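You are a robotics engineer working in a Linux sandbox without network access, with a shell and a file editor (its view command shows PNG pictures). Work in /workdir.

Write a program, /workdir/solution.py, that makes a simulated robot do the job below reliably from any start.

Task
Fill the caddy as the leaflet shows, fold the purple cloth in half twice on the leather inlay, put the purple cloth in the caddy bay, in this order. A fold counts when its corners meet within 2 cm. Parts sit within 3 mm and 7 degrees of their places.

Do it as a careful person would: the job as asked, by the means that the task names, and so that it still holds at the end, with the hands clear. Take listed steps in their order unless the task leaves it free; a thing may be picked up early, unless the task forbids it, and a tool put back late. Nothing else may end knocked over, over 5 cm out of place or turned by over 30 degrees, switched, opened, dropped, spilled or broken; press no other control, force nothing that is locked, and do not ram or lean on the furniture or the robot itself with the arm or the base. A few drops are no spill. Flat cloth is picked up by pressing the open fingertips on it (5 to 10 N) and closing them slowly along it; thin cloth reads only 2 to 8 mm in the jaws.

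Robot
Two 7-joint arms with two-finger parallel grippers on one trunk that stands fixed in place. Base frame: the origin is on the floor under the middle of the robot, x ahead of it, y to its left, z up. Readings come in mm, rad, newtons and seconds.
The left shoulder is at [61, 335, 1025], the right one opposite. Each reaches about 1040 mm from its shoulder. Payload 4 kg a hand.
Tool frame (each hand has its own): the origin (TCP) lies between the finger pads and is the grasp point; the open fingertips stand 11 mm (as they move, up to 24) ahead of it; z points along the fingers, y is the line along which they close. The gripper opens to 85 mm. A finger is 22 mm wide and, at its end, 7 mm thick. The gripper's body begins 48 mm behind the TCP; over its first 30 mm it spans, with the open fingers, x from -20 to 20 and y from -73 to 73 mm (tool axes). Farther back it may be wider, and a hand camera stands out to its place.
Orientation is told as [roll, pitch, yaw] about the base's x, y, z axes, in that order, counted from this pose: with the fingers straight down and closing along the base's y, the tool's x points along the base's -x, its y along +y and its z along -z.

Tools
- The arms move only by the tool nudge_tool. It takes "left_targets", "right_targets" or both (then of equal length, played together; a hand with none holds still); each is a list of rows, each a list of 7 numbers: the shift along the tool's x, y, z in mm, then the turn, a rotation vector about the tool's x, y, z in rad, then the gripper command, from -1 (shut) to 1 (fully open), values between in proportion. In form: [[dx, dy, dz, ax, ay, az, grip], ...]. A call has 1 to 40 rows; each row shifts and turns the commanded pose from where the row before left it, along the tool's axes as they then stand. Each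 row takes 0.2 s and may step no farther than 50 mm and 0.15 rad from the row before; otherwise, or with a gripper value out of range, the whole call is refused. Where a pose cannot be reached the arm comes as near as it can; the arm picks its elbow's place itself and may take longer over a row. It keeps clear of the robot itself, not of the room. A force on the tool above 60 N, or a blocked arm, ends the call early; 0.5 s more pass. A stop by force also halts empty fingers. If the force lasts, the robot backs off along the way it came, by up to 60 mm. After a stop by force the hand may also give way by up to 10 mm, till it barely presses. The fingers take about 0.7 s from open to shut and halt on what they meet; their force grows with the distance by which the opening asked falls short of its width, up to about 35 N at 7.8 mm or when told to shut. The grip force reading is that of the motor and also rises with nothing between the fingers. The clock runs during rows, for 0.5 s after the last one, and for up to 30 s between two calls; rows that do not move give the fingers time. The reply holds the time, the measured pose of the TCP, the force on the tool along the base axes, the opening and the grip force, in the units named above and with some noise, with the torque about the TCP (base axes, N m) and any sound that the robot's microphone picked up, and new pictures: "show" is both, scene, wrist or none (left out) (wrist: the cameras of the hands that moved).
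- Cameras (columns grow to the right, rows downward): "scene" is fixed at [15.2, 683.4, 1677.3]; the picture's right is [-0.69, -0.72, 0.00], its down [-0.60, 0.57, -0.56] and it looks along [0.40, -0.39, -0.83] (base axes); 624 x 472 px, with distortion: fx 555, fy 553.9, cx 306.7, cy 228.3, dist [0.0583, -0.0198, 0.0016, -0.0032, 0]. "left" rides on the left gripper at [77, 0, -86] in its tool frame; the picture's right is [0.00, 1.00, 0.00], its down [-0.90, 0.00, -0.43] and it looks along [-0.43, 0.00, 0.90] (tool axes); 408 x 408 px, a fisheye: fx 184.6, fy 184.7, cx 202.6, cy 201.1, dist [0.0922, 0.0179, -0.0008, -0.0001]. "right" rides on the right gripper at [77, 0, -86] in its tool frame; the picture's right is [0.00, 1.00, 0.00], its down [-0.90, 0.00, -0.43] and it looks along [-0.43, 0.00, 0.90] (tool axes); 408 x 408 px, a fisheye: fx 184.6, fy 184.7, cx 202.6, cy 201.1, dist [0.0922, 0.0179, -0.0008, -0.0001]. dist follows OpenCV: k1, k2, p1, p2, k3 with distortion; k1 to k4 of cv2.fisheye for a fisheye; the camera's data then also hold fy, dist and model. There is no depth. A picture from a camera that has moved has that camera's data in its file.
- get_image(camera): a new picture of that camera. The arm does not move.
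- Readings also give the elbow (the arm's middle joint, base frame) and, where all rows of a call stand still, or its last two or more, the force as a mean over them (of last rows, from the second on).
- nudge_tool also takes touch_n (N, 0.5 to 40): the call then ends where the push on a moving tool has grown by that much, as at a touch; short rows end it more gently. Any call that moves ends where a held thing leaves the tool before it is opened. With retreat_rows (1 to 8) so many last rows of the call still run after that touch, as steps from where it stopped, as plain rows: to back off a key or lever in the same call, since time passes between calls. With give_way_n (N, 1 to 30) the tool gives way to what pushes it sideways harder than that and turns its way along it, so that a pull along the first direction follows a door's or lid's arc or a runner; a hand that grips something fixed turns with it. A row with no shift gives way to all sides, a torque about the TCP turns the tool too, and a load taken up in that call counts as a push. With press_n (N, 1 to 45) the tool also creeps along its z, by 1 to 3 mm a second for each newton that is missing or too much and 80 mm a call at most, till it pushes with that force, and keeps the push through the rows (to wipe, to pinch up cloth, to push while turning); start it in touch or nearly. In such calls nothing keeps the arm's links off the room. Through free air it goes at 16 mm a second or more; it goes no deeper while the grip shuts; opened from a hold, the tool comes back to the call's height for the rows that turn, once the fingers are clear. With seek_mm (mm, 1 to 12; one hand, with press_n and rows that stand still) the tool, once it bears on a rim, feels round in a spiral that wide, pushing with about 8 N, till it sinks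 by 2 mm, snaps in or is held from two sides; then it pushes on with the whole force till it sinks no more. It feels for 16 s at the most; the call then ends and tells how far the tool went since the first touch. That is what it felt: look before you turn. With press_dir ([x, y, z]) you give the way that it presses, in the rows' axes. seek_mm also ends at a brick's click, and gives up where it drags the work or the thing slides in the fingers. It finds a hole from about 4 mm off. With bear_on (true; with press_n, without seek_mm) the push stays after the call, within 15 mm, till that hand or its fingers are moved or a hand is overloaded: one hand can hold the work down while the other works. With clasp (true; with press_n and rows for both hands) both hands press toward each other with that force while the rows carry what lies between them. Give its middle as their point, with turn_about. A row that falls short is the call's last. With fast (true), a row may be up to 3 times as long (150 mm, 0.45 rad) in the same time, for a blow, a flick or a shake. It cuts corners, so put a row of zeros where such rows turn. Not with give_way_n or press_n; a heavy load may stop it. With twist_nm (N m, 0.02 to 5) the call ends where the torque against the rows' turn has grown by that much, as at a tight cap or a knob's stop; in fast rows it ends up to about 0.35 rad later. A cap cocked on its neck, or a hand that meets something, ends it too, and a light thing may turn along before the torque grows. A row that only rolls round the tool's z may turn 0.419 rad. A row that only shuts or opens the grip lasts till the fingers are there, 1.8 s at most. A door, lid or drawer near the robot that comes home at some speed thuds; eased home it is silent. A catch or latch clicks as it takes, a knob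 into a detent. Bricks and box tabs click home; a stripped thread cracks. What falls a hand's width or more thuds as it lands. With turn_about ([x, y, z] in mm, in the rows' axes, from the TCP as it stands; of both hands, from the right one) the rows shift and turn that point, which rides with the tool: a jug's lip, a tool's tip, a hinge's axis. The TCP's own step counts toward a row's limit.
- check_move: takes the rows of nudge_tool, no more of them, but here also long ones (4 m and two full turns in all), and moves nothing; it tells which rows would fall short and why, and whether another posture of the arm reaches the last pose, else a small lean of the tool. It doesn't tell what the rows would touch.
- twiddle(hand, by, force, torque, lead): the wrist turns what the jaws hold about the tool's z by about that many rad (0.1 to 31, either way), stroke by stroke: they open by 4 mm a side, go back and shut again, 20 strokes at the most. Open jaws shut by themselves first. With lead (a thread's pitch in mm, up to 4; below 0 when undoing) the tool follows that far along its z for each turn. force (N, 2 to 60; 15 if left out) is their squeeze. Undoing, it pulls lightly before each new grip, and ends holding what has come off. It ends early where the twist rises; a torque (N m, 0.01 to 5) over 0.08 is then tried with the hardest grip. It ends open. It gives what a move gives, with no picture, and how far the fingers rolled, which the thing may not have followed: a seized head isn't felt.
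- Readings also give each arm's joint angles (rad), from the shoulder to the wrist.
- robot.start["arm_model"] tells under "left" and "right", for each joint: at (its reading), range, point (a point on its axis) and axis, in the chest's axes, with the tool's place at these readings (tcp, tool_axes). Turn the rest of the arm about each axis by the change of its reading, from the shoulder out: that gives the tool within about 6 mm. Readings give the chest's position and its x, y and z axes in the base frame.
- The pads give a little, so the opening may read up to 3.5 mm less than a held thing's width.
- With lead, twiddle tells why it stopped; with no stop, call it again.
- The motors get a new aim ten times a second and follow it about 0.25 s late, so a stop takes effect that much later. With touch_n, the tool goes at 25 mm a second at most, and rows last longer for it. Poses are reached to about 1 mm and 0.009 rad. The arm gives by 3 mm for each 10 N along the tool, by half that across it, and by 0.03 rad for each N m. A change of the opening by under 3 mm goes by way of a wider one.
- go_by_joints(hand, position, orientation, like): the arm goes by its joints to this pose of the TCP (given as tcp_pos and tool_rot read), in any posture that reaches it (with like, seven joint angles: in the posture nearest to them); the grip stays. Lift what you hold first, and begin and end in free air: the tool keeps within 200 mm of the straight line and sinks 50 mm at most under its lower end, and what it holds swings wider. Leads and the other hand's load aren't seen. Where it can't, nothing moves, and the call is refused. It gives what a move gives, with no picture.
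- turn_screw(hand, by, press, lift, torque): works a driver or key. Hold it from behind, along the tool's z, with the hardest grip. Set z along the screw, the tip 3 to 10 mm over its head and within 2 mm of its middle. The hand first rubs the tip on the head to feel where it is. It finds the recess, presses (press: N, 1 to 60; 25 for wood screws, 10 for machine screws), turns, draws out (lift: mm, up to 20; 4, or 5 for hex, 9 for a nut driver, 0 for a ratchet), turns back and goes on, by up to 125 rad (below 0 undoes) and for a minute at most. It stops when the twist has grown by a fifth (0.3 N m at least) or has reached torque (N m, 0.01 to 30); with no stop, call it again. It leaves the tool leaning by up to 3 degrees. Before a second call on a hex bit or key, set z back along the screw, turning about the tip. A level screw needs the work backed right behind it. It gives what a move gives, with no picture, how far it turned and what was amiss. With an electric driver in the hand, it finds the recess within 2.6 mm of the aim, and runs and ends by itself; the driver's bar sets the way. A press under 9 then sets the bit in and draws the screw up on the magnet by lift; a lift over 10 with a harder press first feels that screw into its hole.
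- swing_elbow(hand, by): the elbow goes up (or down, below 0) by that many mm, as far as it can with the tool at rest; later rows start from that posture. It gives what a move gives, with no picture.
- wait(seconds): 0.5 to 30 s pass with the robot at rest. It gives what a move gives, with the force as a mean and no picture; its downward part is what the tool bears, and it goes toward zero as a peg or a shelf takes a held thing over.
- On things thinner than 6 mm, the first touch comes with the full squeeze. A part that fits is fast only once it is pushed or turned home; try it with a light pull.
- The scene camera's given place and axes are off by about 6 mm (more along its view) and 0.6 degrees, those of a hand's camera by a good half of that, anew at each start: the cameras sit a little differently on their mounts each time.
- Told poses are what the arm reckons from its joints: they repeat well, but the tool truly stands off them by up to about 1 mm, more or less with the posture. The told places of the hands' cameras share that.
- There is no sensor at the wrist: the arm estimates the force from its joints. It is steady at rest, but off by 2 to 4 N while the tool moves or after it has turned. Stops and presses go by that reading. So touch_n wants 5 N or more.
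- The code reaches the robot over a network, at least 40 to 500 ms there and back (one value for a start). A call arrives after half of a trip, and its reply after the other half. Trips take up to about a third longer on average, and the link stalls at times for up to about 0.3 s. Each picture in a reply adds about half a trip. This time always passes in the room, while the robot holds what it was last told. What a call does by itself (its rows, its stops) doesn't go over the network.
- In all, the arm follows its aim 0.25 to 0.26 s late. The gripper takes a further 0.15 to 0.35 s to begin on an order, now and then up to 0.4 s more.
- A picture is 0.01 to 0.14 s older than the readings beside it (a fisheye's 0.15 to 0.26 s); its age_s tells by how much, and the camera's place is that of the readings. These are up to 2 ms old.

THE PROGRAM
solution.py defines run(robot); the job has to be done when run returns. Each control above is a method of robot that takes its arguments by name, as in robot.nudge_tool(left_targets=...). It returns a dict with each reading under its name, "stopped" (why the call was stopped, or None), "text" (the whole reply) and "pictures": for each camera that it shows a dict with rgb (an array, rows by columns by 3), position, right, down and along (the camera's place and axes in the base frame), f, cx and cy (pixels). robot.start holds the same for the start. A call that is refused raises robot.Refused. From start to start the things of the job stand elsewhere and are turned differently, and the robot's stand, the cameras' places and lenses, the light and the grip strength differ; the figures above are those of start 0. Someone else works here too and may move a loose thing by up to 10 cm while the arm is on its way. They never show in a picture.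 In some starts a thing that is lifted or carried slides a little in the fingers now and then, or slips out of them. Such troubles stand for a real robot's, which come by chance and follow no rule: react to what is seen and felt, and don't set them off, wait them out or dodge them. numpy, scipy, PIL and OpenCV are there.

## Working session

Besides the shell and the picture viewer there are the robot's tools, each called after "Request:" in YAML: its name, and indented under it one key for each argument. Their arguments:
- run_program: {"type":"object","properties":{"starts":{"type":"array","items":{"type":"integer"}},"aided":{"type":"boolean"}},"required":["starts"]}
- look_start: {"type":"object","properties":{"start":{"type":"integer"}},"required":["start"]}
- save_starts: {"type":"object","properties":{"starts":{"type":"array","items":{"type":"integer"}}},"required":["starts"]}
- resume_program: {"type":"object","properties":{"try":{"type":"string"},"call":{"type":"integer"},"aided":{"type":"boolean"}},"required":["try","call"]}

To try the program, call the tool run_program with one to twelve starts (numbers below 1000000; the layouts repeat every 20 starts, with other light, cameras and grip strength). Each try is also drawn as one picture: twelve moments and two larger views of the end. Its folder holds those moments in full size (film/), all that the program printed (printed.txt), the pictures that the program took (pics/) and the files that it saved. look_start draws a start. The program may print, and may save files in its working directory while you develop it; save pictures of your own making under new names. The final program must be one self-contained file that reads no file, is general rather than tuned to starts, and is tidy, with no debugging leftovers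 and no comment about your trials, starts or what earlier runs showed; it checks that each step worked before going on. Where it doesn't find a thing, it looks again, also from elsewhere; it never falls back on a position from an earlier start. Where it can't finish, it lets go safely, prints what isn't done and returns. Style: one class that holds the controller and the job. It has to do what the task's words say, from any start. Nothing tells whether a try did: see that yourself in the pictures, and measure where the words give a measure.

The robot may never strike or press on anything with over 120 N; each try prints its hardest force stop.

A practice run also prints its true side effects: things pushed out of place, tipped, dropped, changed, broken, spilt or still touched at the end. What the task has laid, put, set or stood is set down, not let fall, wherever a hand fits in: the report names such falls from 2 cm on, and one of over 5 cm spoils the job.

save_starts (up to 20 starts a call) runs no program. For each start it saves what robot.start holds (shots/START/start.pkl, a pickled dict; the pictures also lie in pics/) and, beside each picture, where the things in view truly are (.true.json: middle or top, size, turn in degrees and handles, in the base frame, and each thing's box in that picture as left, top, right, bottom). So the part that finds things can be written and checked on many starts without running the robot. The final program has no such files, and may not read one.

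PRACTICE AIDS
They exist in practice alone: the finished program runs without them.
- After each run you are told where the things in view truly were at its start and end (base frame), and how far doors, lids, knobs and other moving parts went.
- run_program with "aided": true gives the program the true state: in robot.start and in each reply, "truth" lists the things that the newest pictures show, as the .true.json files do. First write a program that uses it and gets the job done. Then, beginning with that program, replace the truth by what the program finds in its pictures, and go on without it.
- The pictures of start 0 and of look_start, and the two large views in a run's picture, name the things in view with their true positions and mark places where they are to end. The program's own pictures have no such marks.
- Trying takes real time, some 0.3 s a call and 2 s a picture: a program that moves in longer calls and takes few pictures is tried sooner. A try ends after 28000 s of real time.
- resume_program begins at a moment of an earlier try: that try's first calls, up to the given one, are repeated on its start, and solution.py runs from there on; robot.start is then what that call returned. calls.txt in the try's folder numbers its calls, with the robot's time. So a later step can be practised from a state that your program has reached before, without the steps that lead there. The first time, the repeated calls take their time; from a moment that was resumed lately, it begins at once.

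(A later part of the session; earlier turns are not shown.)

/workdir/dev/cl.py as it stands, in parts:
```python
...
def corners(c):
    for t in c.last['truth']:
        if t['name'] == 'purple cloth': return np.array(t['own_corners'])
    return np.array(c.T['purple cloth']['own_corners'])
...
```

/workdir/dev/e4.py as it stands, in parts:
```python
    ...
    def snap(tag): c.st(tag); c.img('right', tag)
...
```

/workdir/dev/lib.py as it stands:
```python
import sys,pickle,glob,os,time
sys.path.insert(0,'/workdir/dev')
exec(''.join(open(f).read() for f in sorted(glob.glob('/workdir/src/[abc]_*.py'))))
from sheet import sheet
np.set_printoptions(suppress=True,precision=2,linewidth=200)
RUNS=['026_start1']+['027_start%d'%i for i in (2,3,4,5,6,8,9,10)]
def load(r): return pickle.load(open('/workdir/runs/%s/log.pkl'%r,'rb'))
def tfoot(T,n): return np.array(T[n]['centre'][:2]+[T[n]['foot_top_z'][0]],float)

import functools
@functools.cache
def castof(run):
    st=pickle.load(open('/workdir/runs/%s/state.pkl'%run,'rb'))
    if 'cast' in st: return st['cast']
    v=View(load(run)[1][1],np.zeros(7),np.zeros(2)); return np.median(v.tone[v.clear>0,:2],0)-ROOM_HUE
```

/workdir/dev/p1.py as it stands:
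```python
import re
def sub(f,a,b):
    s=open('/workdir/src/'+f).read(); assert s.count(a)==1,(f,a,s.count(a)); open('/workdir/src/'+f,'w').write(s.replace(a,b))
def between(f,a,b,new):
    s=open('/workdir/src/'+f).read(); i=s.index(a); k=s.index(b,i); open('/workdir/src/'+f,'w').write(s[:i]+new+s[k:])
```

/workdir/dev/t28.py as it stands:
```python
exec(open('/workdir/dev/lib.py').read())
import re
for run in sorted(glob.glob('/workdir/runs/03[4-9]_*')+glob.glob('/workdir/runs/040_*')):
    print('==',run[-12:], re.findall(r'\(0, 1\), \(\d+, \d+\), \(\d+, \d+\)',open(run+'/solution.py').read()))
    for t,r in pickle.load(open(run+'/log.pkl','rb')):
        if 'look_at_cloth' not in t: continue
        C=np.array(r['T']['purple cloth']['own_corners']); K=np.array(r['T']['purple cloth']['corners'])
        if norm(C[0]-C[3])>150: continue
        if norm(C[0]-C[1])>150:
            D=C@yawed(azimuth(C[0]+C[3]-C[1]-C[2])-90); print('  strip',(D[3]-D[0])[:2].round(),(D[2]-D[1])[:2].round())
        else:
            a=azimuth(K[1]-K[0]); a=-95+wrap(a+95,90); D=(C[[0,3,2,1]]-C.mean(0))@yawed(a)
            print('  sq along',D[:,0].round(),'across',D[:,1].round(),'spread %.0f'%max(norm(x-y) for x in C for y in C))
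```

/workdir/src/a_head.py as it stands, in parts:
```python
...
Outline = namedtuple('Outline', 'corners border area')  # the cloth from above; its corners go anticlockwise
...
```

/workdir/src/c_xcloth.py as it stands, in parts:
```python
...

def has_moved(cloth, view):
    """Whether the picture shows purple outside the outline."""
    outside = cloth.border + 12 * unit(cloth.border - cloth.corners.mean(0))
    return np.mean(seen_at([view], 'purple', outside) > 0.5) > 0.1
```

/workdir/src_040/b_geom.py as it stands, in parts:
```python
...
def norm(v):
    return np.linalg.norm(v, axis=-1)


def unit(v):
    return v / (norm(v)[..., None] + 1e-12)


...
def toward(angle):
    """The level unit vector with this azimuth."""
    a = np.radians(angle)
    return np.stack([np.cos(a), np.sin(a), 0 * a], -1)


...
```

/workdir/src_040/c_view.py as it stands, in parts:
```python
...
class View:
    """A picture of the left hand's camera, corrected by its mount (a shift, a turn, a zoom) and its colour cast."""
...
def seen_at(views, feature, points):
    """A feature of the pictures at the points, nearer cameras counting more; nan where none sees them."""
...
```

```bash
cd /workdir; sed -i "s/^    print('==',run/    if not os.path.exists(run+'\/log.pkl'): continue\n    print('==',run/" dev/t28.py; python dev/t28.py | uniq; for r in 037 038 039; do echo == $r; grep -v "rub\|plan\|held thing\|^cloth\|true" runs/${r}*/notes.txt | cut -c1-190 | head -14; done; grep -h "^  rub" runs/040*/notes.txt | sed 's/tips.*//' | cut -c1-80
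```

```text
== 035_start147 []
  strip [ 9. -4.] [ 5. -3.]
== 036_start147 []
== 037_start147 []
  strip [ 9. -4.] [ 5. -3.]
  strip [ 8. -5.] [10. -7.]
  strip [11.  2.] [ 17. -17.]
  strip [16.  5.] [ 16. -12.]
  strip [15.  3.] [16. -8.]
== 038_start147 []
== 039_start147 []
  sq along [-3. -3. -2.  7.] across [-9. -8. 14.  2.] spread 22
  sq along [ 3. -6.  1.  2.] across [-8.  1. 11. -5.] spread 19
== 040_start152 ['(0, 1), (24, 11), (60, 52)']
  strip [ 8. -2.] [ 3. -1.]
  strip [ 7. -1.] [-0.  2.]
  strip [ 8. -2.] [-2.  5.]
  sq along [ 0. -2. -6.  8.] across [-7.  3.  6. -3.] spread 16
  sq along [-17. -17. -27.  60.] across [-40. -24.  -0.  65.] spread 131
  sq along [-25. -18.  -6.  49.] across [-27. -13.   1.  39.] spread 99
== 040_start153 ['(0, 1), (24, 11), (60, 52)']
  strip [ 9. -2.] [ 3. -2.]
  strip [8. 0.] [1. 2.]
  sq along [ 3. -4. -3.  3.] across [-6. 14. -3. -5.] spread 21
  sq along [-53. -59.  56.  57.] across [-18.  23.  -3.  -3.] spread 118
== 040_start155 ['(0, 1), (24, 11), (60, 52)']
  strip [11. -2.] [ 3. -1.]
  strip [ 8. -4.] [3. 1.]
  sq along [ 5. -5. -3.  3.] across [-6. 19. -5. -8.] spread 28
  sq along [-65. -61.  66.  60.] across [-14.  39.  -7. -17.] spread 135
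  sq along [-56. -51.  61.  46.] across [-18.  35.  -4. -14.] spread 119
== 040_start159 ['(0, 1), (24, 11), (60, 52)']
  strip [ 7. -5.] [15. -5.]
  sq along [  2.   8. -13.   2.] across [-4.  6. -1. -0.] spread 21
  sq along [ 7. 12. -9. -9.] across [ 1.  9. -7. -2.] spread 26
== 037
  lay 205 [445. 290. 876. -95.  15.] [428.9 105.7 746.  -95.   50. ]
   joints right 217 [-1.148, 0.133, -0.632, 1.716, -0.009, 1.171, 0.529]
  lay 225 [445. 290. 876. -95.  15.] [428.9 105.7 746.  -95.   50. ]
   joints right 234 [-1.15, 0.138, -0.639, 1.71, -0.009, 1.171, 0.527]
  lay 242 [445. 290. 876. -95.  15.] [428.9 105.7 746.  -95.   50. ]
   joints right 251 [-1.15, 0.126, -0.635, 1.714, -0.012, 1.169, 0.532]
  lay 259 [445. 290. 876. -95.  15.] [428.9 105.7 746.  -95.   50. ]
   joints right 271 [-1.127, 0.126, -0.604, 1.717, -0.019, 1.166, 0.538]
  lay 279 [445. 290. 876. -95.  15.] [428.9 105.7 746.  -95.   50. ]
   joints right 291 [-1.112, 0.133, -0.592, 1.714, -0.019, 1.169, 0.539]
Traceback (most recent call last):
  File "solution.py", line 1228, in run
    try: main(j)
         ~~~~^^^
== 038
Traceback (most recent call last):
  File "solution.py", line 1228, in run
    try: main(j)
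         ~~~~^^^
  File "solution.py", line 1249, in main
    j.pinch(fold,pick,grips); peek(j,'pinch'); j.robot.get_image(camera='right')
                              ~~~~^^^^^^^^^^^
  File "solution.py", line 1243, in peek
    r=j.robot.get_image(camera='left'); C=tcorners(); t=ftips(j); m=(t['left']+t['right'])/2
  File "solution.py", line 1205, in f
    if j and j.inlay is not None and rep['left_elbow'][1]-j.inlay[1]>s.far: s.far=rep['left_elbow'][1]-j.inlay[1]; s.farn=s.n
                                     ~~~^^^^^^^^^^^^^^
KeyError: 'left_elbow'

== 039
   pinch w 2.8 2.8 [[-104, -67, -1], [107, -35, -2], [109, -33, -2], [-96, -61, -2]] spread 215 None
   hang w 2.8 2.8 [[-19, -46, -108], [9, -36, -108], [2, -30, -113], [-14, -48, -111]] spread 30 None
   laid w 2.8 2.8 [[-110, -51, -10], [-100, -40, -11], [-110, -29, -11], [-111, -50, -11]] spread 22 None
   open w 24.0 24.0 [[-110, -52, -10], [-100, -41, -11], [-109, -30, -11], [-110, -51, -11]] spread 22 None
   away w 24.0 24.0 [[-151, -51, -79], [-141, -40, -80], [-150, -28, -80], [-151, -50, -80]] spread 22 None
   joints right 223 [-1.168, 0.143, -0.663, 1.707, 0.002, 1.173, 0.518]
end 235 544.1 elbow 227.10000000000002 232
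  rub 180 {'left': (44, 0), 'right': (44, 0)} w [2.5, 4.0] 
  rub 204 {'left': (60, 0), 'right': (52, 0)} w [10.8, 3.2] 
  rub 205 {'left': (0, 70), 'right': (0, 62)} w [70.9, 61.9] 
  rub 222 {'left': (60, 0), 'right': (52, 0)} w [11.2, 3.6] 
  rub 223 {'left': (0, 70), 'right': (0, 62)} w [70.9, 62.3] 
  rub 240 {'left': (60, 0), 'right': (52, 0)} w [2.9, 3.6] 
  rub 256 {'left': (80, 0)} w [10.8] 
  rub 260 {'left': (0, 80)} w [81.4] 
  rub 271 {'left': (80, 0)} w [13.3] 
  rub 275 {'left': (0, 80)} w [81.7] 
  rub 173 {'left': (44, 0), 'right': (44, 0)} w [2.0, 2.0] 
  rub 193 {'left': (60, 0), 'right': (52, 0)} w [46.4, 35.2] 
  rub 194 {'left': (0, 70), 'right': (0, 62)} w [70.9, 62.0] 
  rub 213 {'left': (60, 0), 'right': (52, 0)} w [2.3, 3.6] 
  rub 229 {'left': (80, 0)} w [11.6] 
  rub 233 {'left': (0, 80)} w [80.3] 
  rub 264 {'left': (44, 0), 'right': (44, 0)} w [2.8, 2.4] 
  rub 288 {'left': (60, 0), 'right': (52, 0)} w [8.8, 4.0] 
  rub 289 {'left': (0, 70), 'right': (0, 62)} w [70.4, 62.0] 
  rub 306 {'left': (60, 0), 'right': (52, 0)} w [2.4, 2.8] 
  rub 322 {'left': (80, 0)} w [11.2] 
  rub 326 {'left': (0, 80)} w [80.8] 
  rub 337 {'left': (80, 0)} w [4.4] 
  rub 341 {'left': (0, 80)} w [80.4] 
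  rub 187 {'left': (44, 0), 'right': (44, 0)} w [2.1, 2.1] 
  rub 212 {'left': (60, 0), 'right': (52, 0)} w [2.7, 2.3] 
  rub 227 {'left': (80, 0)} w [5.2] 
  rub 231 {'left': (0, 80)} w [84.4] 
```

```bash
cd /workdir; cat > /tmp/e.py <<'E'
exec(open('/workdir/dev/p1.py').read())
s=open('/workdir/src/c_xcloth.py').read(); i=s.index('def has_moved')
open('/workdir/src/c_xcloth.py','w').write(s[:i]+'''def has_moved(cloth, view):
    """Whether the picture shows purple outside the part of the outline that is near the camera."""
    border = cloth.border[norm(cloth.border - view.position) < 220]
    outside = border + 12 * unit(border - cloth.corners.mean(0))
    return np.sum(seen_at([view], 'purple', outside) > 0.5) > 30
''')
E
python /tmp/e.py; grep -n "self.position\|def seen_at" -A0 src/c_view.py | head -4; cat > dev/t29.py <<'P'
exec(open('/workdir/dev/lib.py').read())
for run in sorted(glob.glob('/workdir/runs/046_*')+glob.glob('/workdir/runs/040_*')):
    st=pickle.load(open(run+'/state.pkl','rb')); S=pickle.load(open(run+'/snap.pkl','rb')); out=[]
    for t,r in pickle.load(open(run+'/log.pkl','rb')):
        if t.startswith('move/fold_cloth') or 'pinch_middle' in t or 'carry_cloth' in t:
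            c=Outline(*pickle.loads(S[r['n']-1])['cloth']); v=View(r,st['mount'],st['cast'])
            def cnt(c):
                b=c.border[norm(c.border-v.position)<220]; o=b+12*unit(b-c.corners.mean(0)); return int(np.sum(seen_at([v],'purple',o)>0.5))
            out.append((cnt(c),min(cnt(Outline(c.corners+d,c.border+d,0)) for d in 20*toward(np.arange(0,360,45)))))
    print(run[-3:],out)
P
python dev/t29.py
```

```text
115:def seen_at(views, feature, points):Traceback (most recent call last):
  File "/workdir/dev/t29.py", line 9, in <module>
    out.append((cnt(c),min(cnt(Outline(c.corners+d,c.border+d,0)) for d in 20*toward(np.arange(0,360,45)))))
                ~~~^^^
  File "/workdir/dev/t29.py", line 8, in cnt
    b=c.border[norm(c.border-v.position)<220]; o=b+12*unit(b-c.corners.mean(0)); return int(np.sum(seen_at([v],'purple',o)>0.5))
                             ^^^^^^^^^^
AttributeError: 'View' object has no attribute 'position'
```

```bash
cd /workdir && cat src/a_head.py && cat src/c_view.py
```

```text
"""Fills the silver care caddy, folds the cloth twice and puts it in the caddy's bay.

Lengths are in mm and angles in degrees. A pose is [x, y, z, heading, tilt, roll]: the TCP, the way
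that the hand camera stands out, how far the camera is raised, and the roll about the heading.
"""
from collections import namedtuple
from functools import cached_property
from itertools import product
from types import SimpleNamespace

import cv2
import numpy as np
from scipy.optimize import least_squares, minimize
from scipy.spatial.transform import Rotation

HANDS = ('left', 'right')
UP = np.array([0.0, 0.0, 1.0])
CORNERS = np.array([(-1.0, -1, 0), (1, -1, 0), (1, 1, 0), (-1, 1, 0)])

# Robot
UPPER_ARM, FOREARM, HAND_LENGTH, FULL_OPENING = 421.0, 314.0, 309.5, 85.0
EASY_JOINTS = [-0.3, 0.5, -0.6, 1.6, 0.3, 1.15, -0.5]
HOME = {'left': np.array([430.0, 330, 1060, 0, 10, 0]), 'right': np.array([400.0, -520, 1060, 0, 10, 0])}
FINGERS_DOWN = np.diag([1.0, -1.0, -1.0])
CAMERA_PLACE = np.array([77.0, 0.0, -87.0])
CAMERA_TURN = Rotation.from_euler('xyz', [-25.47, 0, 90], degrees=True).as_matrix()

# Things of the job
TABLE_Z, CLEAR_Z = 740.0, 870.0  # with its TCP at CLEAR_Z a hand passes over every part
WORK_MIDDLE, WORK_HALF = np.array([520.0, 150.0, TABLE_Z]), np.array([340.0, 560.0])
INLAY_SIDE, CLOTH_SIDE = 370.0, 250.0
SIDE_ROOM = 480.0  # the left wrist goes no farther than this to the left of the inlay's middle
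LEAFLET_WIDTH, LEAFLET_HEIGHT, LEAFLET_LEAN = 420.0, 265.0, 135.0
CADDY_SIZE, CADDY_HEIGHT, HOLE_DEPTH = np.array([312.0, 194.0]), 27.5, 23.0
BAY_MIDDLE, BAY_SIZE = np.array([-56.5, 0.0]), np.array([182.0, 187.0])

# Each colour ranges from a pale tone to a deep one: redness, blueness and lightness, as in View.tone_of.
# Glossy black takes its hue from what it mirrors.
COLOURS = {
    'white': ((0.0, 0.0, 0.5), (0.1, -0.12, -0.3)), 'black': ((0.05, -0.08, -0.7), (0.1, -0.16, -1.7)),
    'green': ((-0.17, -0.32, -0.4), (-0.45, -0.58, -1.3)), 'blue': ((-0.12, 0.24, -0.4), (-0.3, 0.48, -1.2)),
    'ochre': ((0.25, -0.58, -0.35), (0.3, -1.15, -0.95)), 'yellow': ((0.1, -0.44, 0.25), (0.24, -0.68, -0.55)),
    'brown': ((0.24, -0.3, -0.3), (0.3, -0.45, -1.3)), 'orange': ((0.45, -0.38, -0.4), (0.68, -0.95, -1.0)),
    'red': ((0.56, -0.14, -0.7), (1.05, -0.45, -1.35)), 'glossy': ((0.2, -0.1, -1.25), (0.2, -0.1, -1.7)),
    'brass': ((0.42, -0.4, -0.4), (0.25, -0.9, -0.6))}
TONE_SPREADS = np.array([(0.2, 0.3, 0.2) if name == 'glossy' else (0.08, 0.1, 0.25) for name in COLOURS], np.float32)
ROOM_HUE = np.array([0.2, -0.25])  # redness and blueness of the whole workplace, without a colour cast
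CLOTH_GLOW = (0.05, 0.38, 0.0)  # what the cloth adds to the tone of a side that is lit from it

# A part is a stack of cylinders (from, to, radius, colour); its hole is (x, y, radius) on the caddy.
# The parts are listed as the leaflet has them: first the three large ones, then the four small ones.
Part = namedtuple('Part', 'name width height grip_at hole bands')
PARTS = (
    Part('silver dip jar', 48, 50, 46, (123.8, 59.5, 24.2), ((0, 37, 23.7, 'white'), (37, 48.5, 23.7, 'blue'))),
    Part('rinse bottle', 32, 74, 52, (125.8, -61.5, 16.3),
         ((0, 58, 15.7, 'green'), (58, 60, 13.7, 'green'), (60, 74, 8.75, 'black'))),
    Part('polish bottle', 38, 80, 58, (125.8, -3.0, 19.3),
         ((0, 64, 18.5, 'blue'), (64, 66.5, 14.8, 'blue'), (66.5, 79, 11.75, 'white'))),
    Part('rouge stick', 27, 58, 50, (66.1, 65.4, 13.85), ((0, 41, 13, 'red'), (41, 57, 13.1, 'yellow'))),
    Part('wax stick', 19, 60, 50, (66.1, -26.8, 9.9), ((0, 46, 9.2, 'orange'), (46, 59, 9.1, 'black'))),
    Part('swab tube', 23, 64, 52, (66.1, 17.8, 11.85), ((0, 51, 11.1, 'ochre'), (51, 63, 11.1, 'white'))),
    Part('dusting brush', 19, 72, 60, (66.1, -68.5, 7.8),
         ((0, 38, 6.75, 'glossy'), (38, 51, 7.6, 'brass'), (51, 58, 7.6, 'brown'), (58, 69.5, 8.6, 'brown'))),
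)
LABEL_DEPTH = 22.0  # a label may cover so much of the upper end of a part's body

# In a fold both hands pinch the cloth on its middle line, lift it until it hangs double and lay it down along
# a path of (ahead, up, roll). The roll lets the layers leave the fingers with little bend, so that they end level.
# start: where both arms lay it easily, and what is ahead; the left hand is on the left of that way.
# cameras: 1 for outward. insets and openings: at the left and the right hand's pinch.
# size: of the folded cloth, along the way and across it.
Fold = namedtuple('Fold', 'start cameras insets openings size path')
FOLDS = (
    Fold((590, 200, 0), -1, (9, 9), (44, 44), (CLOTH_SIDE / 2, CLOTH_SIDE),
         ((0, 128, -15), (0, 122, -15), (-10, 116, -15), (-70, 96, -15), (-120, 66, -10), (-155, 32, -5),
          (-180, 12, 0), (-190, 5, 0))),
    Fold((445, 290, -95), 1, (18, 20), (52, 52), (CLOTH_SIDE / 2, CLOTH_SIDE / 2),
         ((0, 135, 15), (0, 122, 15), (20, 108, 20), (70, 90, 35), (115, 63, 50), (145, 32, 50), (170, 13, 50),
          (185, 5, 50))),
)
CARRY_GRIPS = ((10, 7), (10, 0), (10, -7), (10, 3), (10, -3), (10, 10))
Grip = namedtuple('Grip', 'across camera lean')  # a hand's place on the middle line, and how it stands there
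Sighting = namedtuple('Sighting', 'foot axis score contrast')
Outline = namedtuple('Outline', 'corners border area')  # the cloth from above; its corners go anticlockwise
# How the left hand holds a part when that is upright: its tilt, and its TCP from the part's foot.
Hold = namedtuple('Hold', 'part tilt ahead up')


class Trouble(Exception):
    """A step did not work out."""


# ---------------------------------------------------------------- pictures

class View:
    """A picture of the left hand's camera, corrected by its mount (a shift, a turn, a zoom) and its colour cast."""

    def __init__(self, reply, mount, cast):
        picture = reply['pictures']['left']
        self.rgb = cv2.GaussianBlur(np.asarray(picture['rgb'], np.float32), (0, 0), 0.6)
        self.told_focal = np.array([picture['f'], picture['fy']])
        self.centre = np.array([picture['cx'], picture['cy']])
        self.lens = np.r_[picture['dist'][3::-1], 1.0]
        self.told = np.array([picture['right'], picture['down'], picture['along']]).T
        self.tcp, self.tool = np.array(reply['left_tcp_pos']), self.told @ CAMERA_TURN.T
        self.remount(mount)
        self.clear = self.clear_part(reply['left_grip_width'])
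        self.neutral = np.float32([*cast, np.log(np.percentile(self.rgb[self.clear > 0].mean(-1), 70) + 8)])
        self.tone = self.tone_of(self.rgb)

    def remount(self, mount):
        self.place = self.tcp + self.tool @ (CAMERA_PLACE + mount[:3])
        self.axes = self.told @ Rotation.from_rotvec(mount[3:6], degrees=True).as_matrix()
        self.focal = self.told_focal * (1 + mount[6])

    def project(self, points):
        q = (points - self.place) @ self.axes
        aside = norm(q[..., :2]) + 1e-9
        angle = np.arctan2(aside, q[..., 2])
        return q[..., :2] * (angle * np.polyval(self.lens, angle ** 2) / aside)[..., None] * self.focal + self.centre

    def on_level(self, pixels, z):
        """Where the pixels' rays meet the height z."""
        flat = (pixels - self.centre) / self.focal
        angles = np.linspace(0, 1.6, 800)
        angle = np.interp(norm(flat), angles * np.polyval(self.lens, angles ** 2), angles)[..., None]
        rays = np.concatenate([unit(flat) * np.sin(angle), np.cos(angle)], -1) @ self.axes.T
        return self.place + rays * ((z - self.place[2]) / np.minimum(rays[..., 2:], -1e-3))

    def clear_part(self, opening):
        """1 where the picture shows the room, 0 on the hand and outside the lens."""
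        mask = np.zeros(self.rgb.shape[:2], np.uint8)
        cv2.circle(mask, tuple(map(int, self.centre)), int(1.18 * self.focal[0]), 1, -1)
        tip, half = tip_length(opening), opening / 2
        cuts = [(12, half - 1, half + 9, tip + 1), (12, half - 1, half + 14, tip - 36),
                (20, 0.8 * half - 3, half + 24, tip - 48), (21, 12, 68, -70)]
        mask[int(self.centre[1] + 0.6 * self.focal[1]):] = 0
        for side, pair in product((-1, 1), zip(cuts, cuts[1:])):
            corners = np.array([(x, side * y, z) for wide, *ys, z in pair for x in (-wide, wide) for y in ys])
            pixels = self.project(self.tcp + corners @ self.tool.T)
            cv2.fillConvexPoly(mask, cv2.convexHull(pixels.astype(np.int32)), 0)
        return mask.astype(np.float32)

    def tone_of(self, rgb):
        """Redness, blueness and lightness, as logarithms."""
        red, green, blue = np.moveaxis(np.log(rgb.astype(np.float32) + 8), -1, 0)
        return np.dstack([red - green, blue - green, (red + green + blue) / 3]) - self.neutral

    @cached_property
    def ground(self):
        """The tone that the picture would have without the small things in it."""
        scale = min(1.0, 21 * max(self.place[2] - TABLE_Z - 60, 80) / (95 * self.focal[0]))
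        small = cv2.resize(np.dstack([self.rgb, self.clear]), None, fx=scale, fy=scale, interpolation=cv2.INTER_AREA)
        neutral = np.indices(small.shape[:2]).sum(0)[..., None] % 2 * 255
        median = cv2.medianBlur(np.where(small[..., 3:] > 0.5, small[..., :3], neutral).astype(np.uint8), 21)
        return self.tone_of(cv2.resize(median, self.clear.shape[::-1]))

    @cached_property
    def colours(self):
        """For each of COLOURS, how surely a pixel shows a small thing of that colour."""
        pale, deep = np.array(list(COLOURS.values()), np.float32).transpose(1, 0, 2)
        span, match = (deep - pale) / TONE_SPREADS, 0.0
        glow = ramp(self.ground[..., 1:2], -0.05, 0.25) * np.float32(CLOTH_GLOW)
        for tone in (self.tone, self.tone - glow):
            off = (tone[:, :, None] - pale) / TONE_SPREADS
            along = np.clip((off * span).sum(-1) / (span * span).sum(-1), 0, 1)
            match = np.maximum(match, np.exp(-0.25 * ((off - along[..., None] * span) ** 2).sum(-1)))
        return match * ramp(norm((self.tone - self.ground) / [0.1, 0.13, 0.3]), 0.5, 1.5)[..., None]

    @cached_property
    def dark(self):
        return ramp(self.ground[..., 2] - self.tone[..., 2], 0.1, 0.5)

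    @cached_property
    def purple(self):
        return ramp(self.tone[..., 1], -0.05, 0.12) * ramp(self.tone[..., 0], -0.02, 0.05)

    @cached_property
    def white(self):
        return ramp(self.tone[..., 1], -0.25, -0.15) * ramp(self.tone[..., 2], -0.25, -0.05) * (1 - self.purple)

    @cached_property
    def leather(self):
        """High on the inlay and on the cloth, low on the wood of the table."""
        return np.maximum(self.purple, ramp(self.tone[..., 0] + self.tone[..., 1], -0.08, 0.04))


def ramp(value, low, high):
    return np.clip((value - low) / (high - low), 0, 1)


def sample(image, pixels):
    """The image's values at the pixels, 0 outside it."""
    flat = np.asarray(pixels, np.float32).reshape(-1, 2)
    padded = np.pad(flat, ((0, 512 - len(flat) % 512), (0, 0))).reshape(-1, 512, 2)
    values = cv2.remap(image, padded, None, cv2.INTER_LINEAR).reshape(-1, *image.shape[2:])
    return values[:len(flat)].reshape(*pixels.shape[:-1], *image.shape[2:])


def level_grid(middle, half, step):
    xs, ys = (np.arange(-h, h + step / 2, step) for h in np.broadcast_to(half, 2))
    return middle + np.stack(np.meshgrid(xs, ys, [0.0], indexing='ij'), -1)[:, :, 0]


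def seen_at(views, feature, points):
    """A feature of the pictures at the points, nearer cameras counting more; nan where none sees them."""
    total = weights = 0.0
    for view in views:
        pixels = view.project(points)
        weight = (sample(view.clear, pixels) > 0.99) / norm(points - view.place) ** 3
        total, weights = total + weight * sample(getattr(view, feature), pixels), weights + weight
    return total / np.where(weights > 0, weights, np.nan)


def frame_points(size, step=4.0):
    """Points along the sides of a rectangle."""
    corners = CORNERS * [*size, 0] / 2
    return np.vstack([np.linspace(a, b, int(norm(b - a) / step), endpoint=False)
                      for a, b in zip(corners, np.roll(corners, -1, 0))])


def best_placement(views, feature, marks, middle, half, yaws, step=3.0):
    """The spot where a flat thing's marks, as (points, weight), agree best with a feature, and that score."""
    reach = int(max(norm(points).max() for points, _ in marks) / step) + 2
    grid = level_grid(middle, np.add(half, reach * step), step)
    image = np.nan_to_num(seen_at(views, feature, grid) - 0.5).astype(np.float32)
    best = None, -np.inf
    for yaw in yaws:
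        kernel = np.zeros((2 * reach + 1,) * 2, np.float32)
        for points, weight in marks:
            cells = np.rint(points @ yawed(yaw).T / step).astype(int) + reach
            np.add.at(kernel, (cells[:, 0], cells[:, 1]), weight / len(points))
        scores = cv2.matchTemplate(image, kernel, cv2.TM_CCORR)
        i, j = np.unravel_index(scores.argmax(), scores.shape)
        if scores[i, j] > best[1]:
            best = np.r_[grid[i + reach, j + reach], yaw], scores[i, j]
    return best


# ---------------------------------------------------------------- the flat things

def find_inlay(views):
    marks = [(frame_points([INLAY_SIDE + 12 * side] * 2), -side) for side in (-1, 1)]
    return best_placement(views, 'leather', marks, WORK_MIDDLE, WORK_HALF, np.arange(-45, 45, 3.0))


def find_leaflet(views):
    """The middle of the leaflet's lower edge; its x points away from the robot."""
    def line(start, end):
        return np.linspace((*start, 0), (*end, 0), 80)
    half = LEAFLET_WIDTH / 2
    marks = [(line((9, -half), (9, half)), 1), (line((-9, -half), (-9, half)), -0.6)]
    marks += [(line((5, side * (half + 15)), (15, side * (half + 40))), -0.2) for side in (-1, 1)]
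    return best_placement(views, 'white', marks, WORK_MIDDLE + [250, 0, 0], WORK_HALF, np.arange(-40, 41, 2.0))


def leaflet_points(spot):
    return placed(spot, [(u * LEAFLET_LEAN, v * LEAFLET_WIDTH, u * LEAFLET_HEIGHT)
                         for u in np.linspace(0, 1, 12) for v in np.linspace(-0.5, 0.5, 17)])


def hole_rings(parts, offsets, count=36):
    """Points round the parts' holes, as [hole, way round, offset from the rim]."""
    holes = np.array([part.hole for part in parts])[:, None, None]
    return holes * [1, 1, 0] + toward(np.arange(count) * 360 / count)[:, None] * (holes[..., 2] + offsets)[..., None]


def find_caddy(views, free, middle, half, yaws):
    """The middle of the caddy's top, from its dark frame and the free holes; its x points to the holes."""
    marks = [(frame_points(CADDY_SIZE - 7), 0.5), (frame_points(CADDY_SIZE + 16), -0.25),
             (frame_points(BAY_SIZE - 50) + [*BAY_MIDDLE, 0], -0.25)]
    if free:
        marks += [(hole_rings(free, np.array([gap])).reshape(-1, 3), weight * len(free) / len(PARTS))
                  for gap, weight in ((-4.5, 1), (4.5, -1))]
    spot, score = best_placement(views, 'dark', marks, np.r_[middle[:2], TABLE_Z + CADDY_HEIGHT], half, yaws)
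    return spot, score / (0.5 + len(free) / len(PARTS))


def rim_pixels(view, caddy, free):
    """The pixels on the rims of the free holes, and the holes (x, y, radius) that they belong to."""
    grey = view.rgb[..., :2].mean(-1)
    shifts = level_grid(np.zeros(3), 6, 1.0).reshape(-1, 1, 1, 1, 3)
    sides = sample(grey, view.project(placed(caddy, hole_rings(free, np.array([-1.5, 1.5]), 18)) + shifts))
    shift = shifts[np.diff(np.log(sides + 8)).sum(axis=(1, 2, 3)).argmax()]
    pixels = view.project(placed(caddy, hole_rings(free, np.linspace(-4, 4, 41))) + shift).reshape(-1, 41, 2)
    profiles = sample(grey, pixels)
    slopes = np.gradient(cv2.GaussianBlur(profiles, (13, 1), 2.0), axis=1)
    peak = slopes.argmax(1)[:, None]
    inner, outer = (np.take_along_axis(profiles, np.clip(peak + d, 0, 40), 1)[:, 0] for d in (-10, 10))
    good = (abs(peak[:, 0] - 20) < 15) & (outer > 1.3 * inner + 5) & (sample(view.clear, pixels).min(1) > 0.99)
    weights = np.maximum(slopes - 0.4 * slopes.max(1, keepdims=True), 1e-9) * (abs(np.arange(41) - peak) < 10)
    rims = np.einsum('nk,nkj->nj', weights / weights.sum(1, keepdims=True), pixels)
    return rims[good], np.repeat([part.hole for part in free], 36, axis=0)[good]


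def fit_caddy(views, caddy, free, mount=None):
    """Fits the caddy, and with a mount also that, to the holes' rims. Tells the share of the rims that fit."""
    rims = [rim_pixels(view, caddy, free) for view in views]
    slack = np.array([30, 30, 2] if mount is None else [30, 30, 10, 4, 4, 6, 0.5, 0.5, 0.5, 0.008])

    def fitted(change):
        change = change * slack
        return caddy + np.insert(change[:3], 2, 0), None if mount is None else mount + change[3:]

    def misses(change):
        (spot, new_mount), errors = fitted(change), []
        for view, (pixels, holes) in zip(views, rims):
            if mount is not None:
                view.remount(new_mount)
            errors.append(norm(view.on_level(pixels, spot[2]) - placed(spot, holes * [1, 1, 0])) - holes[:, 2])
        return np.concatenate([*errors, 0.3 * change])

    rough = least_squares(misses, 0 * slack, loss='soft_l1', f_scale=0.5).x
    change = least_squares(misses, rough, loss='cauchy', f_scale=0.4).x
    return *fitted(change), (abs(misses(change)[:-len(slack)]) < 0.8).sum() / (36 * len(free) * len(views))
```

```bash
cd /workdir && cat src/c_xcloth.py && cat dev/t29.py
```

```text
# ---------------------------------------------------------------- the cloth

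def find_cloth(view, middle, z):
    """The outline of the largest purple patch at the height z, or None without one."""
    grid = level_grid(np.r_[middle[:2], z], 320, 1.0)
    purple = (np.nan_to_num(seen_at([view], 'purple', grid)) > 0.5).astype(np.uint8)
    patches, _ = cv2.findContours(cv2.morphologyEx(purple, cv2.MORPH_OPEN, np.ones((3, 3))),
                                  cv2.RETR_EXTERNAL, cv2.CHAIN_APPROX_NONE)
    patch = max(patches, key=cv2.contourArea, default=None)
    if patch is None or cv2.contourArea(patch) < 2500:
        return None
    border = grid[patch[:, 0, 1], patch[:, 0, 0]]
    yaw = cv2.minAreaRect(border[:, :2].astype(np.float32))[2]
    outward = border @ yawed(yaw) @ CORNERS.T
    weights = np.exp((outward - outward.max(0)) / 1.5)
    return Outline((weights / weights.sum(0)).T @ border, border, cv2.contourArea(patch))


def cloth_axis(cloth, near):
    """The direction of the cloth's sides that is nearest to an azimuth."""
    sides = cloth.corners - np.roll(cloth.corners, 1, 0)
    direction = azimuth((norm(sides)[:, None] ** 2 * toward(4 * azimuth(sides))).sum(0)) / 4
    return near + wrap(direction - near, 90)


def cloth_size(cloth, direction):
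    """Its extent along a direction and across it."""
    return np.ptp(cloth.border @ yawed(direction), axis=0)[:2]


def pinch_points(cloth, fold):
    """Each hand's point on the line through the middles of the cloth's left and right side."""
    corners = cloth.corners[(cloth.corners @ toward(cloth_axis(cloth, fold.start[2]) + 90)).argsort()]
    right, left = corners[:2].mean(0), corners[2:].mean(0)
    middle, axes = (left + right) / 2, yawed(azimuth(left - right) - 90)
    border = (cloth.border - middle) @ axes
    across = border[abs(border[:, 0]) < 22, 1]
    return {hand: middle + (across[side * across > 0].mean() - side * inset) * axes[:, 1]
            for hand, side, inset in zip(HANDS, (1, -1), fold.insets)}


def has_moved(cloth, view):
    """Whether the picture shows purple outside the part of the outline that is near the camera."""
    border = cloth.border[norm(cloth.border - view.position) < 220]
    outside = border + 12 * unit(border - cloth.corners.mean(0))
    return np.sum(seen_at([view], 'purple', outside) > 0.5) > 30
exec(open('/workdir/dev/lib.py').read())
for run in sorted(glob.glob('/workdir/runs/046_*')+glob.glob('/workdir/runs/040_*')):
    st=pickle.load(open(run+'/state.pkl','rb')); S=pickle.load(open(run+'/snap.pkl','rb')); out=[]
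    for t,r in pickle.load(open(run+'/log.pkl','rb')):
        if t.startswith('move/fold_cloth') or 'pinch_middle' in t or 'carry_cloth' in t:
            c=Outline(*pickle.loads(S[r['n']-1])['cloth']); v=View(r,st['mount'],st['cast'])
            def cnt(c):
                b=c.border[norm(c.border-v.position)<220]; o=b+12*unit(b-c.corners.mean(0)); return int(np.sum(seen_at([v],'purple',o)>0.5))
            out.append((cnt(c),min(cnt(Outline(c.corners+d,c.border+d,0)) for d in 20*toward(np.arange(0,360,45)))))
    print(run[-3:],out)
```

```bash
cd /workdir && cat src/f_cloth.py
```

```text
    # ------------------------------------------------------------ folding the cloth

    def look_at_cloth(self, near=None, z=TABLE_Z + 3):
        """Measures the cloth from straight above; without a guess of its place, from high over the inlay first."""
        for _ in range(4):
            middle, height = (self.inlay[:3], 1000) if near is None else (near[:3], 900)
            self.cloth = find_cloth(self.look(camera_over(middle, height, [0, 0, 0])), middle, z)
            near = self.cloth and self.cloth.corners.mean(0)
            if self.cloth and height == 900 and norm((near - middle)[:2]) < 25:
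                return self.cloth
        raise Trouble('the cloth is not in sight')

    def grip_poses(self, hand, grip, spots, opening=0.0):
        """A hand's poses while the middle of the pinched line is at the spots [x, y, z, way, roll]."""
        spots = np.atleast_2d(spots)
        points = spots[:, :3] + grip.across * toward(spots[:, 3] + 90)
        outward = grip.camera * np.sign(grip.across)
        headings = spots[:, 3] + 90 * outward
        headings += self.facing(hand, points[0], headings[0]) - headings[0]
        return tips_at(points, np.c_[headings, 0 * headings - grip.lean * grip.camera, spots[:, 4] * outward], opening)

    def grip_paths(self, grips, spots):
        return {hand: self.grip_poses(hand, grip, spots) for hand, grip in grips.items()}

    def lay_spots(self, fold, half, change=(0, 0, 0)):
        """The spots of a fold's path, as near to its start as they can be with all of the cloth on the inlay."""
        path = np.array(fold.path, float)
        start = np.insert(np.add(fold.start, change), 2, TABLE_Z + 1).astype(float)
        covered = placed(start, list(product(path[-1, 0] * np.array([0.2, 1.1]), (-half - 20, half + 20), [0])))
        covered = (covered - self.inlay[:3]) @ yawed(self.inlay[3])
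        over = np.clip(covered, 5 - INLAY_SIDE / 2, INLAY_SIDE / 2 - 5) - covered
        start[:2] += (yawed(self.inlay[3]) @ (over.max(0) + over.min(0)))[:2]
        return np.c_[placed(start, path[:, [0, 0, 1]] * [1, 0, 1]), np.full(len(path), start[3]), path[:, 2]]

    def lift_spots(self, pick, lay):
        """The spots from the pinch straight up and over to the start of the path."""
        return np.vstack([pick + [0, 0, 12, 0, 0], np.linspace(np.r_[pick[:2], lay[0, 2], pick[3:]], lay[0], 4)])

    def pinched_line(self, fold, points):
        """The spot halfway between the hands' points, and how far from it they are."""
        line = (points['left'] - points['right'])[:2]
        way = fold.start[2] + wrap(azimuth(line) - 90 - fold.start[2])
        return np.r_[(points['left'] + points['right'])[:2] / 2, TABLE_Z + 4, way, 0], norm(line) / 2

    def plan_pinch(self, fold):
        """The spot where the cloth is pinched, and each hand's grip, leaning outward no more than its reach asks."""
        pick, half = self.pinched_line(fold, pinch_points(self.cloth, fold))
        spots, grips = self.lift_spots(pick, self.lay_spots(fold, half)), {}
        for hand, side in zip(HANDS, (1, -1)):
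            for lean in range(10, 36, 5):
                grips[hand] = Grip(side * half, fold.cameras, lean)
                if norm(wrist_of(self.grip_poses(hand, grips[hand], spots)) - self.shoulder[hand]).max() < 690:
                    break
        return pick, grips

    def plan_lay(self, fold, pick, grips):
        """A path for the fold that both arms can follow from where they are."""
        obstacles = self.obstacles(None)
        for change in sorted(product((0, -30, 30, 60), (0, -30, 30, -60), (0, -8, 8, -16)), key=lambda c: norm(np.multiply(c, [1, 1, 3]))):
            lay = self.lay_spots(fold, abs(grips['left'].across), change)
            paths = self.grip_paths(grips, np.vstack([pick, self.lift_spots(pick, lay)[1:], lay[1:]]))
            if min(hand_clearance(path, 24, obstacles).min() for path in paths.values()) > 5 and self.in_reach(paths):
                return lay
        raise Trouble('the arms cannot lay the cloth down together')

    def rub(self, openings, force):
        """Presses the fingertips on the cloth and slides them slowly to these openings."""
        for _ in range(3):
            count = max(1, int(min(abs(self.opening[hand] - last) for hand, last in openings.items()) / 3.7))
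            shares = np.r_[np.zeros(5), np.linspace(0, 1, count + 1)]
            paths = {hand: [np.r_[self.aim[hand], self.opening[hand] * (1 - share) + last * share] for share in shares]
                     for hand, last in openings.items()}
            if self.move(paths, rest=3, press_n=force):
                return
            self.opening.update({hand: self.width(hand) for hand in openings})

    def leave(self, goals, step=20):
        """Takes open hands off the cloth, also where a call ends early because the cloth has left the fingers."""
        return any(self.move({hand: [goal] for hand, goal in goals.items()}, step=step) for _ in range(3))

    def lift_hands(self, hands, by):
        self.leave({hand: raised(self.aim[hand], by) for hand in hands})

    def withdraw(self):
        """Takes both hands up and apart, and the right one out of the way."""
        apart = 60 * unit((self.aim['left'] - self.aim['right'])[:3] * [1, 1, 0])
        self.move({hand: [np.r_[self.aim[hand][:2] + side * apart[:2], CLEAR_Z + 30, self.aim[hand][3:5], 0]]
                   for hand, side in zip(HANDS, (1, -1))})
        pose = self.aim['right']
        self.go('right', np.r_[min(pose[0], 400), self.inlay[1] - 330, pose[2] + 40, pose[3:]])
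        self.ease_arm('right', HOME['right'])

    def hover(self, fold, pick, grips):
        """Brings the hands, one after the other, to a little above their pinches."""
        for (hand, grip), opening in zip(grips.items(), fold.openings):
            above = self.grip_poses(hand, grip._replace(across=grip.across + 30 * np.sign(grip.across)), pick)[0]
            if hand == 'right':
                self.travel(hand, np.r_[min(above[0], 400), self.inlay[1] - 330, CLEAR_Z + 70, above[3:]])
            self.travel(hand, np.r_[above[:2], CLEAR_Z, above[3:], opening])
        if not self.move(self.grip_paths(grips, pick + [0, 0, 45, 0, 0])):
            raise Trouble('the hands do not get to the cloth')

    def has_cloth(self, hands, most=8.0):
        return all(0.7 < self.width(hand) < most for hand in hands)

    def pinch(self, fold, pick, grips):
        """Pinches the cloth with both hands; tells whether it sits flat in both."""
        openings = dict(zip(HANDS, fold.openings))
        goals = {hand: self.grip_poses(hand, grips[hand], pick, openings[hand])[0] for hand in HANDS}
        self.move({hand: [goal] for hand, goal in goals.items()}, step=15, rest=1)
        self.settle(goals)
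        self.rub(dict.fromkeys(HANDS, 0), 9)
        if self.has_cloth(HANDS):
            return True
        self.rub({hand: opening + 10 for hand, opening in openings.items()}, 4)
        self.lift_hands(HANDS, 50)
        return False

    def lay(self, fold, grips, lay):
        """Lifts the pinched cloth, lays it down double and lets go."""
        tips = {hand: self.pose(hand)[:3] + tip_length(0) * tool_axes(self.pose(hand))[:, 2] for hand in HANDS}
        pick, half = self.pinched_line(fold, tips)
        grips = {hand: grip._replace(across=np.sign(grip.across) * (half - 0.5)) for hand, grip in grips.items()}
        for spots, rest in ((self.lift_spots(pick, lay), 2), (lay[1:], 0)):
            if not self.move(self.grip_paths(grips, spots), step=15, rest=rest) or not self.has_cloth(HANDS):
                raise Trouble('the cloth was not laid down')
        self.set_jaws(HANDS, 24)
        slant = np.sin(np.radians(lay[-1, 4])) * toward(lay[-1, 3])
        for ahead, up in ((32, 25), (52, 70)):
            spot = lay[-1] + [*(ahead * slant + up * UP), 0, -up * lay[-1, 4] / 250]
            self.leave({hand: poses[0] for hand, poses in self.grip_paths(grips, spot).items()}, step=12)

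    def check_size(self, size, way):
        if abs(cloth_size(self.cloth, cloth_axis(self.cloth, way)) - size).max() > 30:
            raise Trouble('the cloth does not lie folded in half')

    def fold_cloth(self, fold):
        for _ in range(5):
            pick, grips = self.plan_pinch(fold)
            self.hover(fold, pick, grips)
            lay = self.plan_lay(fold, pick, grips)
            if not has_moved(self.cloth, self.look()) and self.pinch(fold, pick, grips):
                break
            self.withdraw()
            self.look_at_cloth(pick)
        else:
            raise Trouble('the fingers do not get hold of the cloth')
        self.lay(fold, grips, lay)
        self.withdraw()
        self.look_at_cloth(0.75 * lay[-1] + 0.25 * lay[0])
        self.check_size(fold.size, lay[-1, 3])

    # ------------------------------------------------------------ the cloth into the bay

    def lies_in_bay(self):
        return (abs(((self.cloth.border - self.caddy[:3]) @ yawed(self.caddy[3]))[:, :2] - BAY_MIDDLE) < BAY_SIZE / 2).all()

    def pinch_middle(self, ahead, aside, opening=80, force=9):
        """Pinches the folded cloth near its middle; tells whether the jaws have shut on all of its layers."""
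        way = cloth_axis(self.cloth, FOLDS[-1].start[2])
        point = placed(np.r_[self.cloth.corners.mean(0)[:2], TABLE_Z + 8, way], [ahead, aside, 0])
        goal = tips_at(point, [way, 0, 0], opening)
        self.travel('left', np.r_[raised(goal, 60), opening])
        if has_moved(self.cloth, self.look()):
            return False
        self.go('left', goal, step=15, rest=1)
        self.settle({'left': goal})
        self.rub({'left': 0}, force)
        if self.has_cloth(['left'], 7):
            return True
        self.spread_out()
        return False

    def spread_out(self):
        """Lets go of the cloth so that the opening fingers smooth the pinch out of it."""
        self.rub({'left': 80}, 5)
        self.lift_hands(['left'], 100)

    def carry_cloth(self, ahead, aside):
        heading = self.aim['left'][3]
        heading += wrap(self.caddy[3] - heading, 90)
        bay = placed(self.caddy, [*BAY_MIDDLE, -HOLE_DEPTH])
        goal = tips_at(placed(np.r_[bay, heading], [ahead, aside, 11]), [heading, 0, 0])
        self.lift_hands(['left'], 130)
        self.go('left', np.r_[goal[:2], self.aim['left'][2], goal[3:]], step=20, rest=2)
        self.go('left', goal, step=12)
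        self.spread_out()

    def stow_cloth(self):
        self.find_holes(self.look(camera_over(placed(self.caddy, [20, 0, 0]), CLEAR_Z + 30, [0, 15, 0])))
        for ahead, aside in CARRY_GRIPS:
            if self.pinch_middle(ahead, aside):
                self.carry_cloth(ahead, aside)
            self.look_at_cloth(self.aim['left'], TABLE_Z + 6)
            if self.lies_in_bay():
                return self.check_size(FOLDS[-1].size, 0)
        raise Trouble('the cloth is not in the bay')

    # ------------------------------------------------------------ the whole job

    def let_go(self):
        """Sets down what the hands still hold and takes them up."""
        holding = [hand for hand in HANDS if self.opening[hand] == 0 and self.width(hand) > 0.7]
        if holding:
            self.move({hand: [raised(self.aim[hand], TABLE_Z + 25 - self.aim[hand][2])] for hand in holding},
                      step=10, touch_n=6)
            self.set_jaws(holding, min(FULL_OPENING, 25 + max(map(self.width, holding))))
        self.move({hand: [raised(self.aim[hand], max(0, CLEAR_Z + 30 - self.aim[hand][2]))] for hand in HANDS}, step=25)

    def work(self):
        steps = [('find the inlay and the caddy', self.survey), ('fill the caddy', self.fill_caddy),
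                 ('find the cloth', self.look_at_cloth), ('fold the cloth once', lambda: self.fold_cloth(FOLDS[0])),
                 ('fold it again', lambda: self.fold_cloth(FOLDS[1])), ('put it in the bay', self.stow_cloth)]
        try:
            while steps:
                steps[0][1]()
                del steps[0]
            print('The caddy is filled and the folded cloth lies in its bay.')
        except (Trouble, self.robot.Refused) as trouble:
            print(f"Stopped: {trouble}. Not done: {'; '.join(name for name, _ in steps)}.")
        self.let_go()


def run(robot):
    CaddyJob(robot).work()
```

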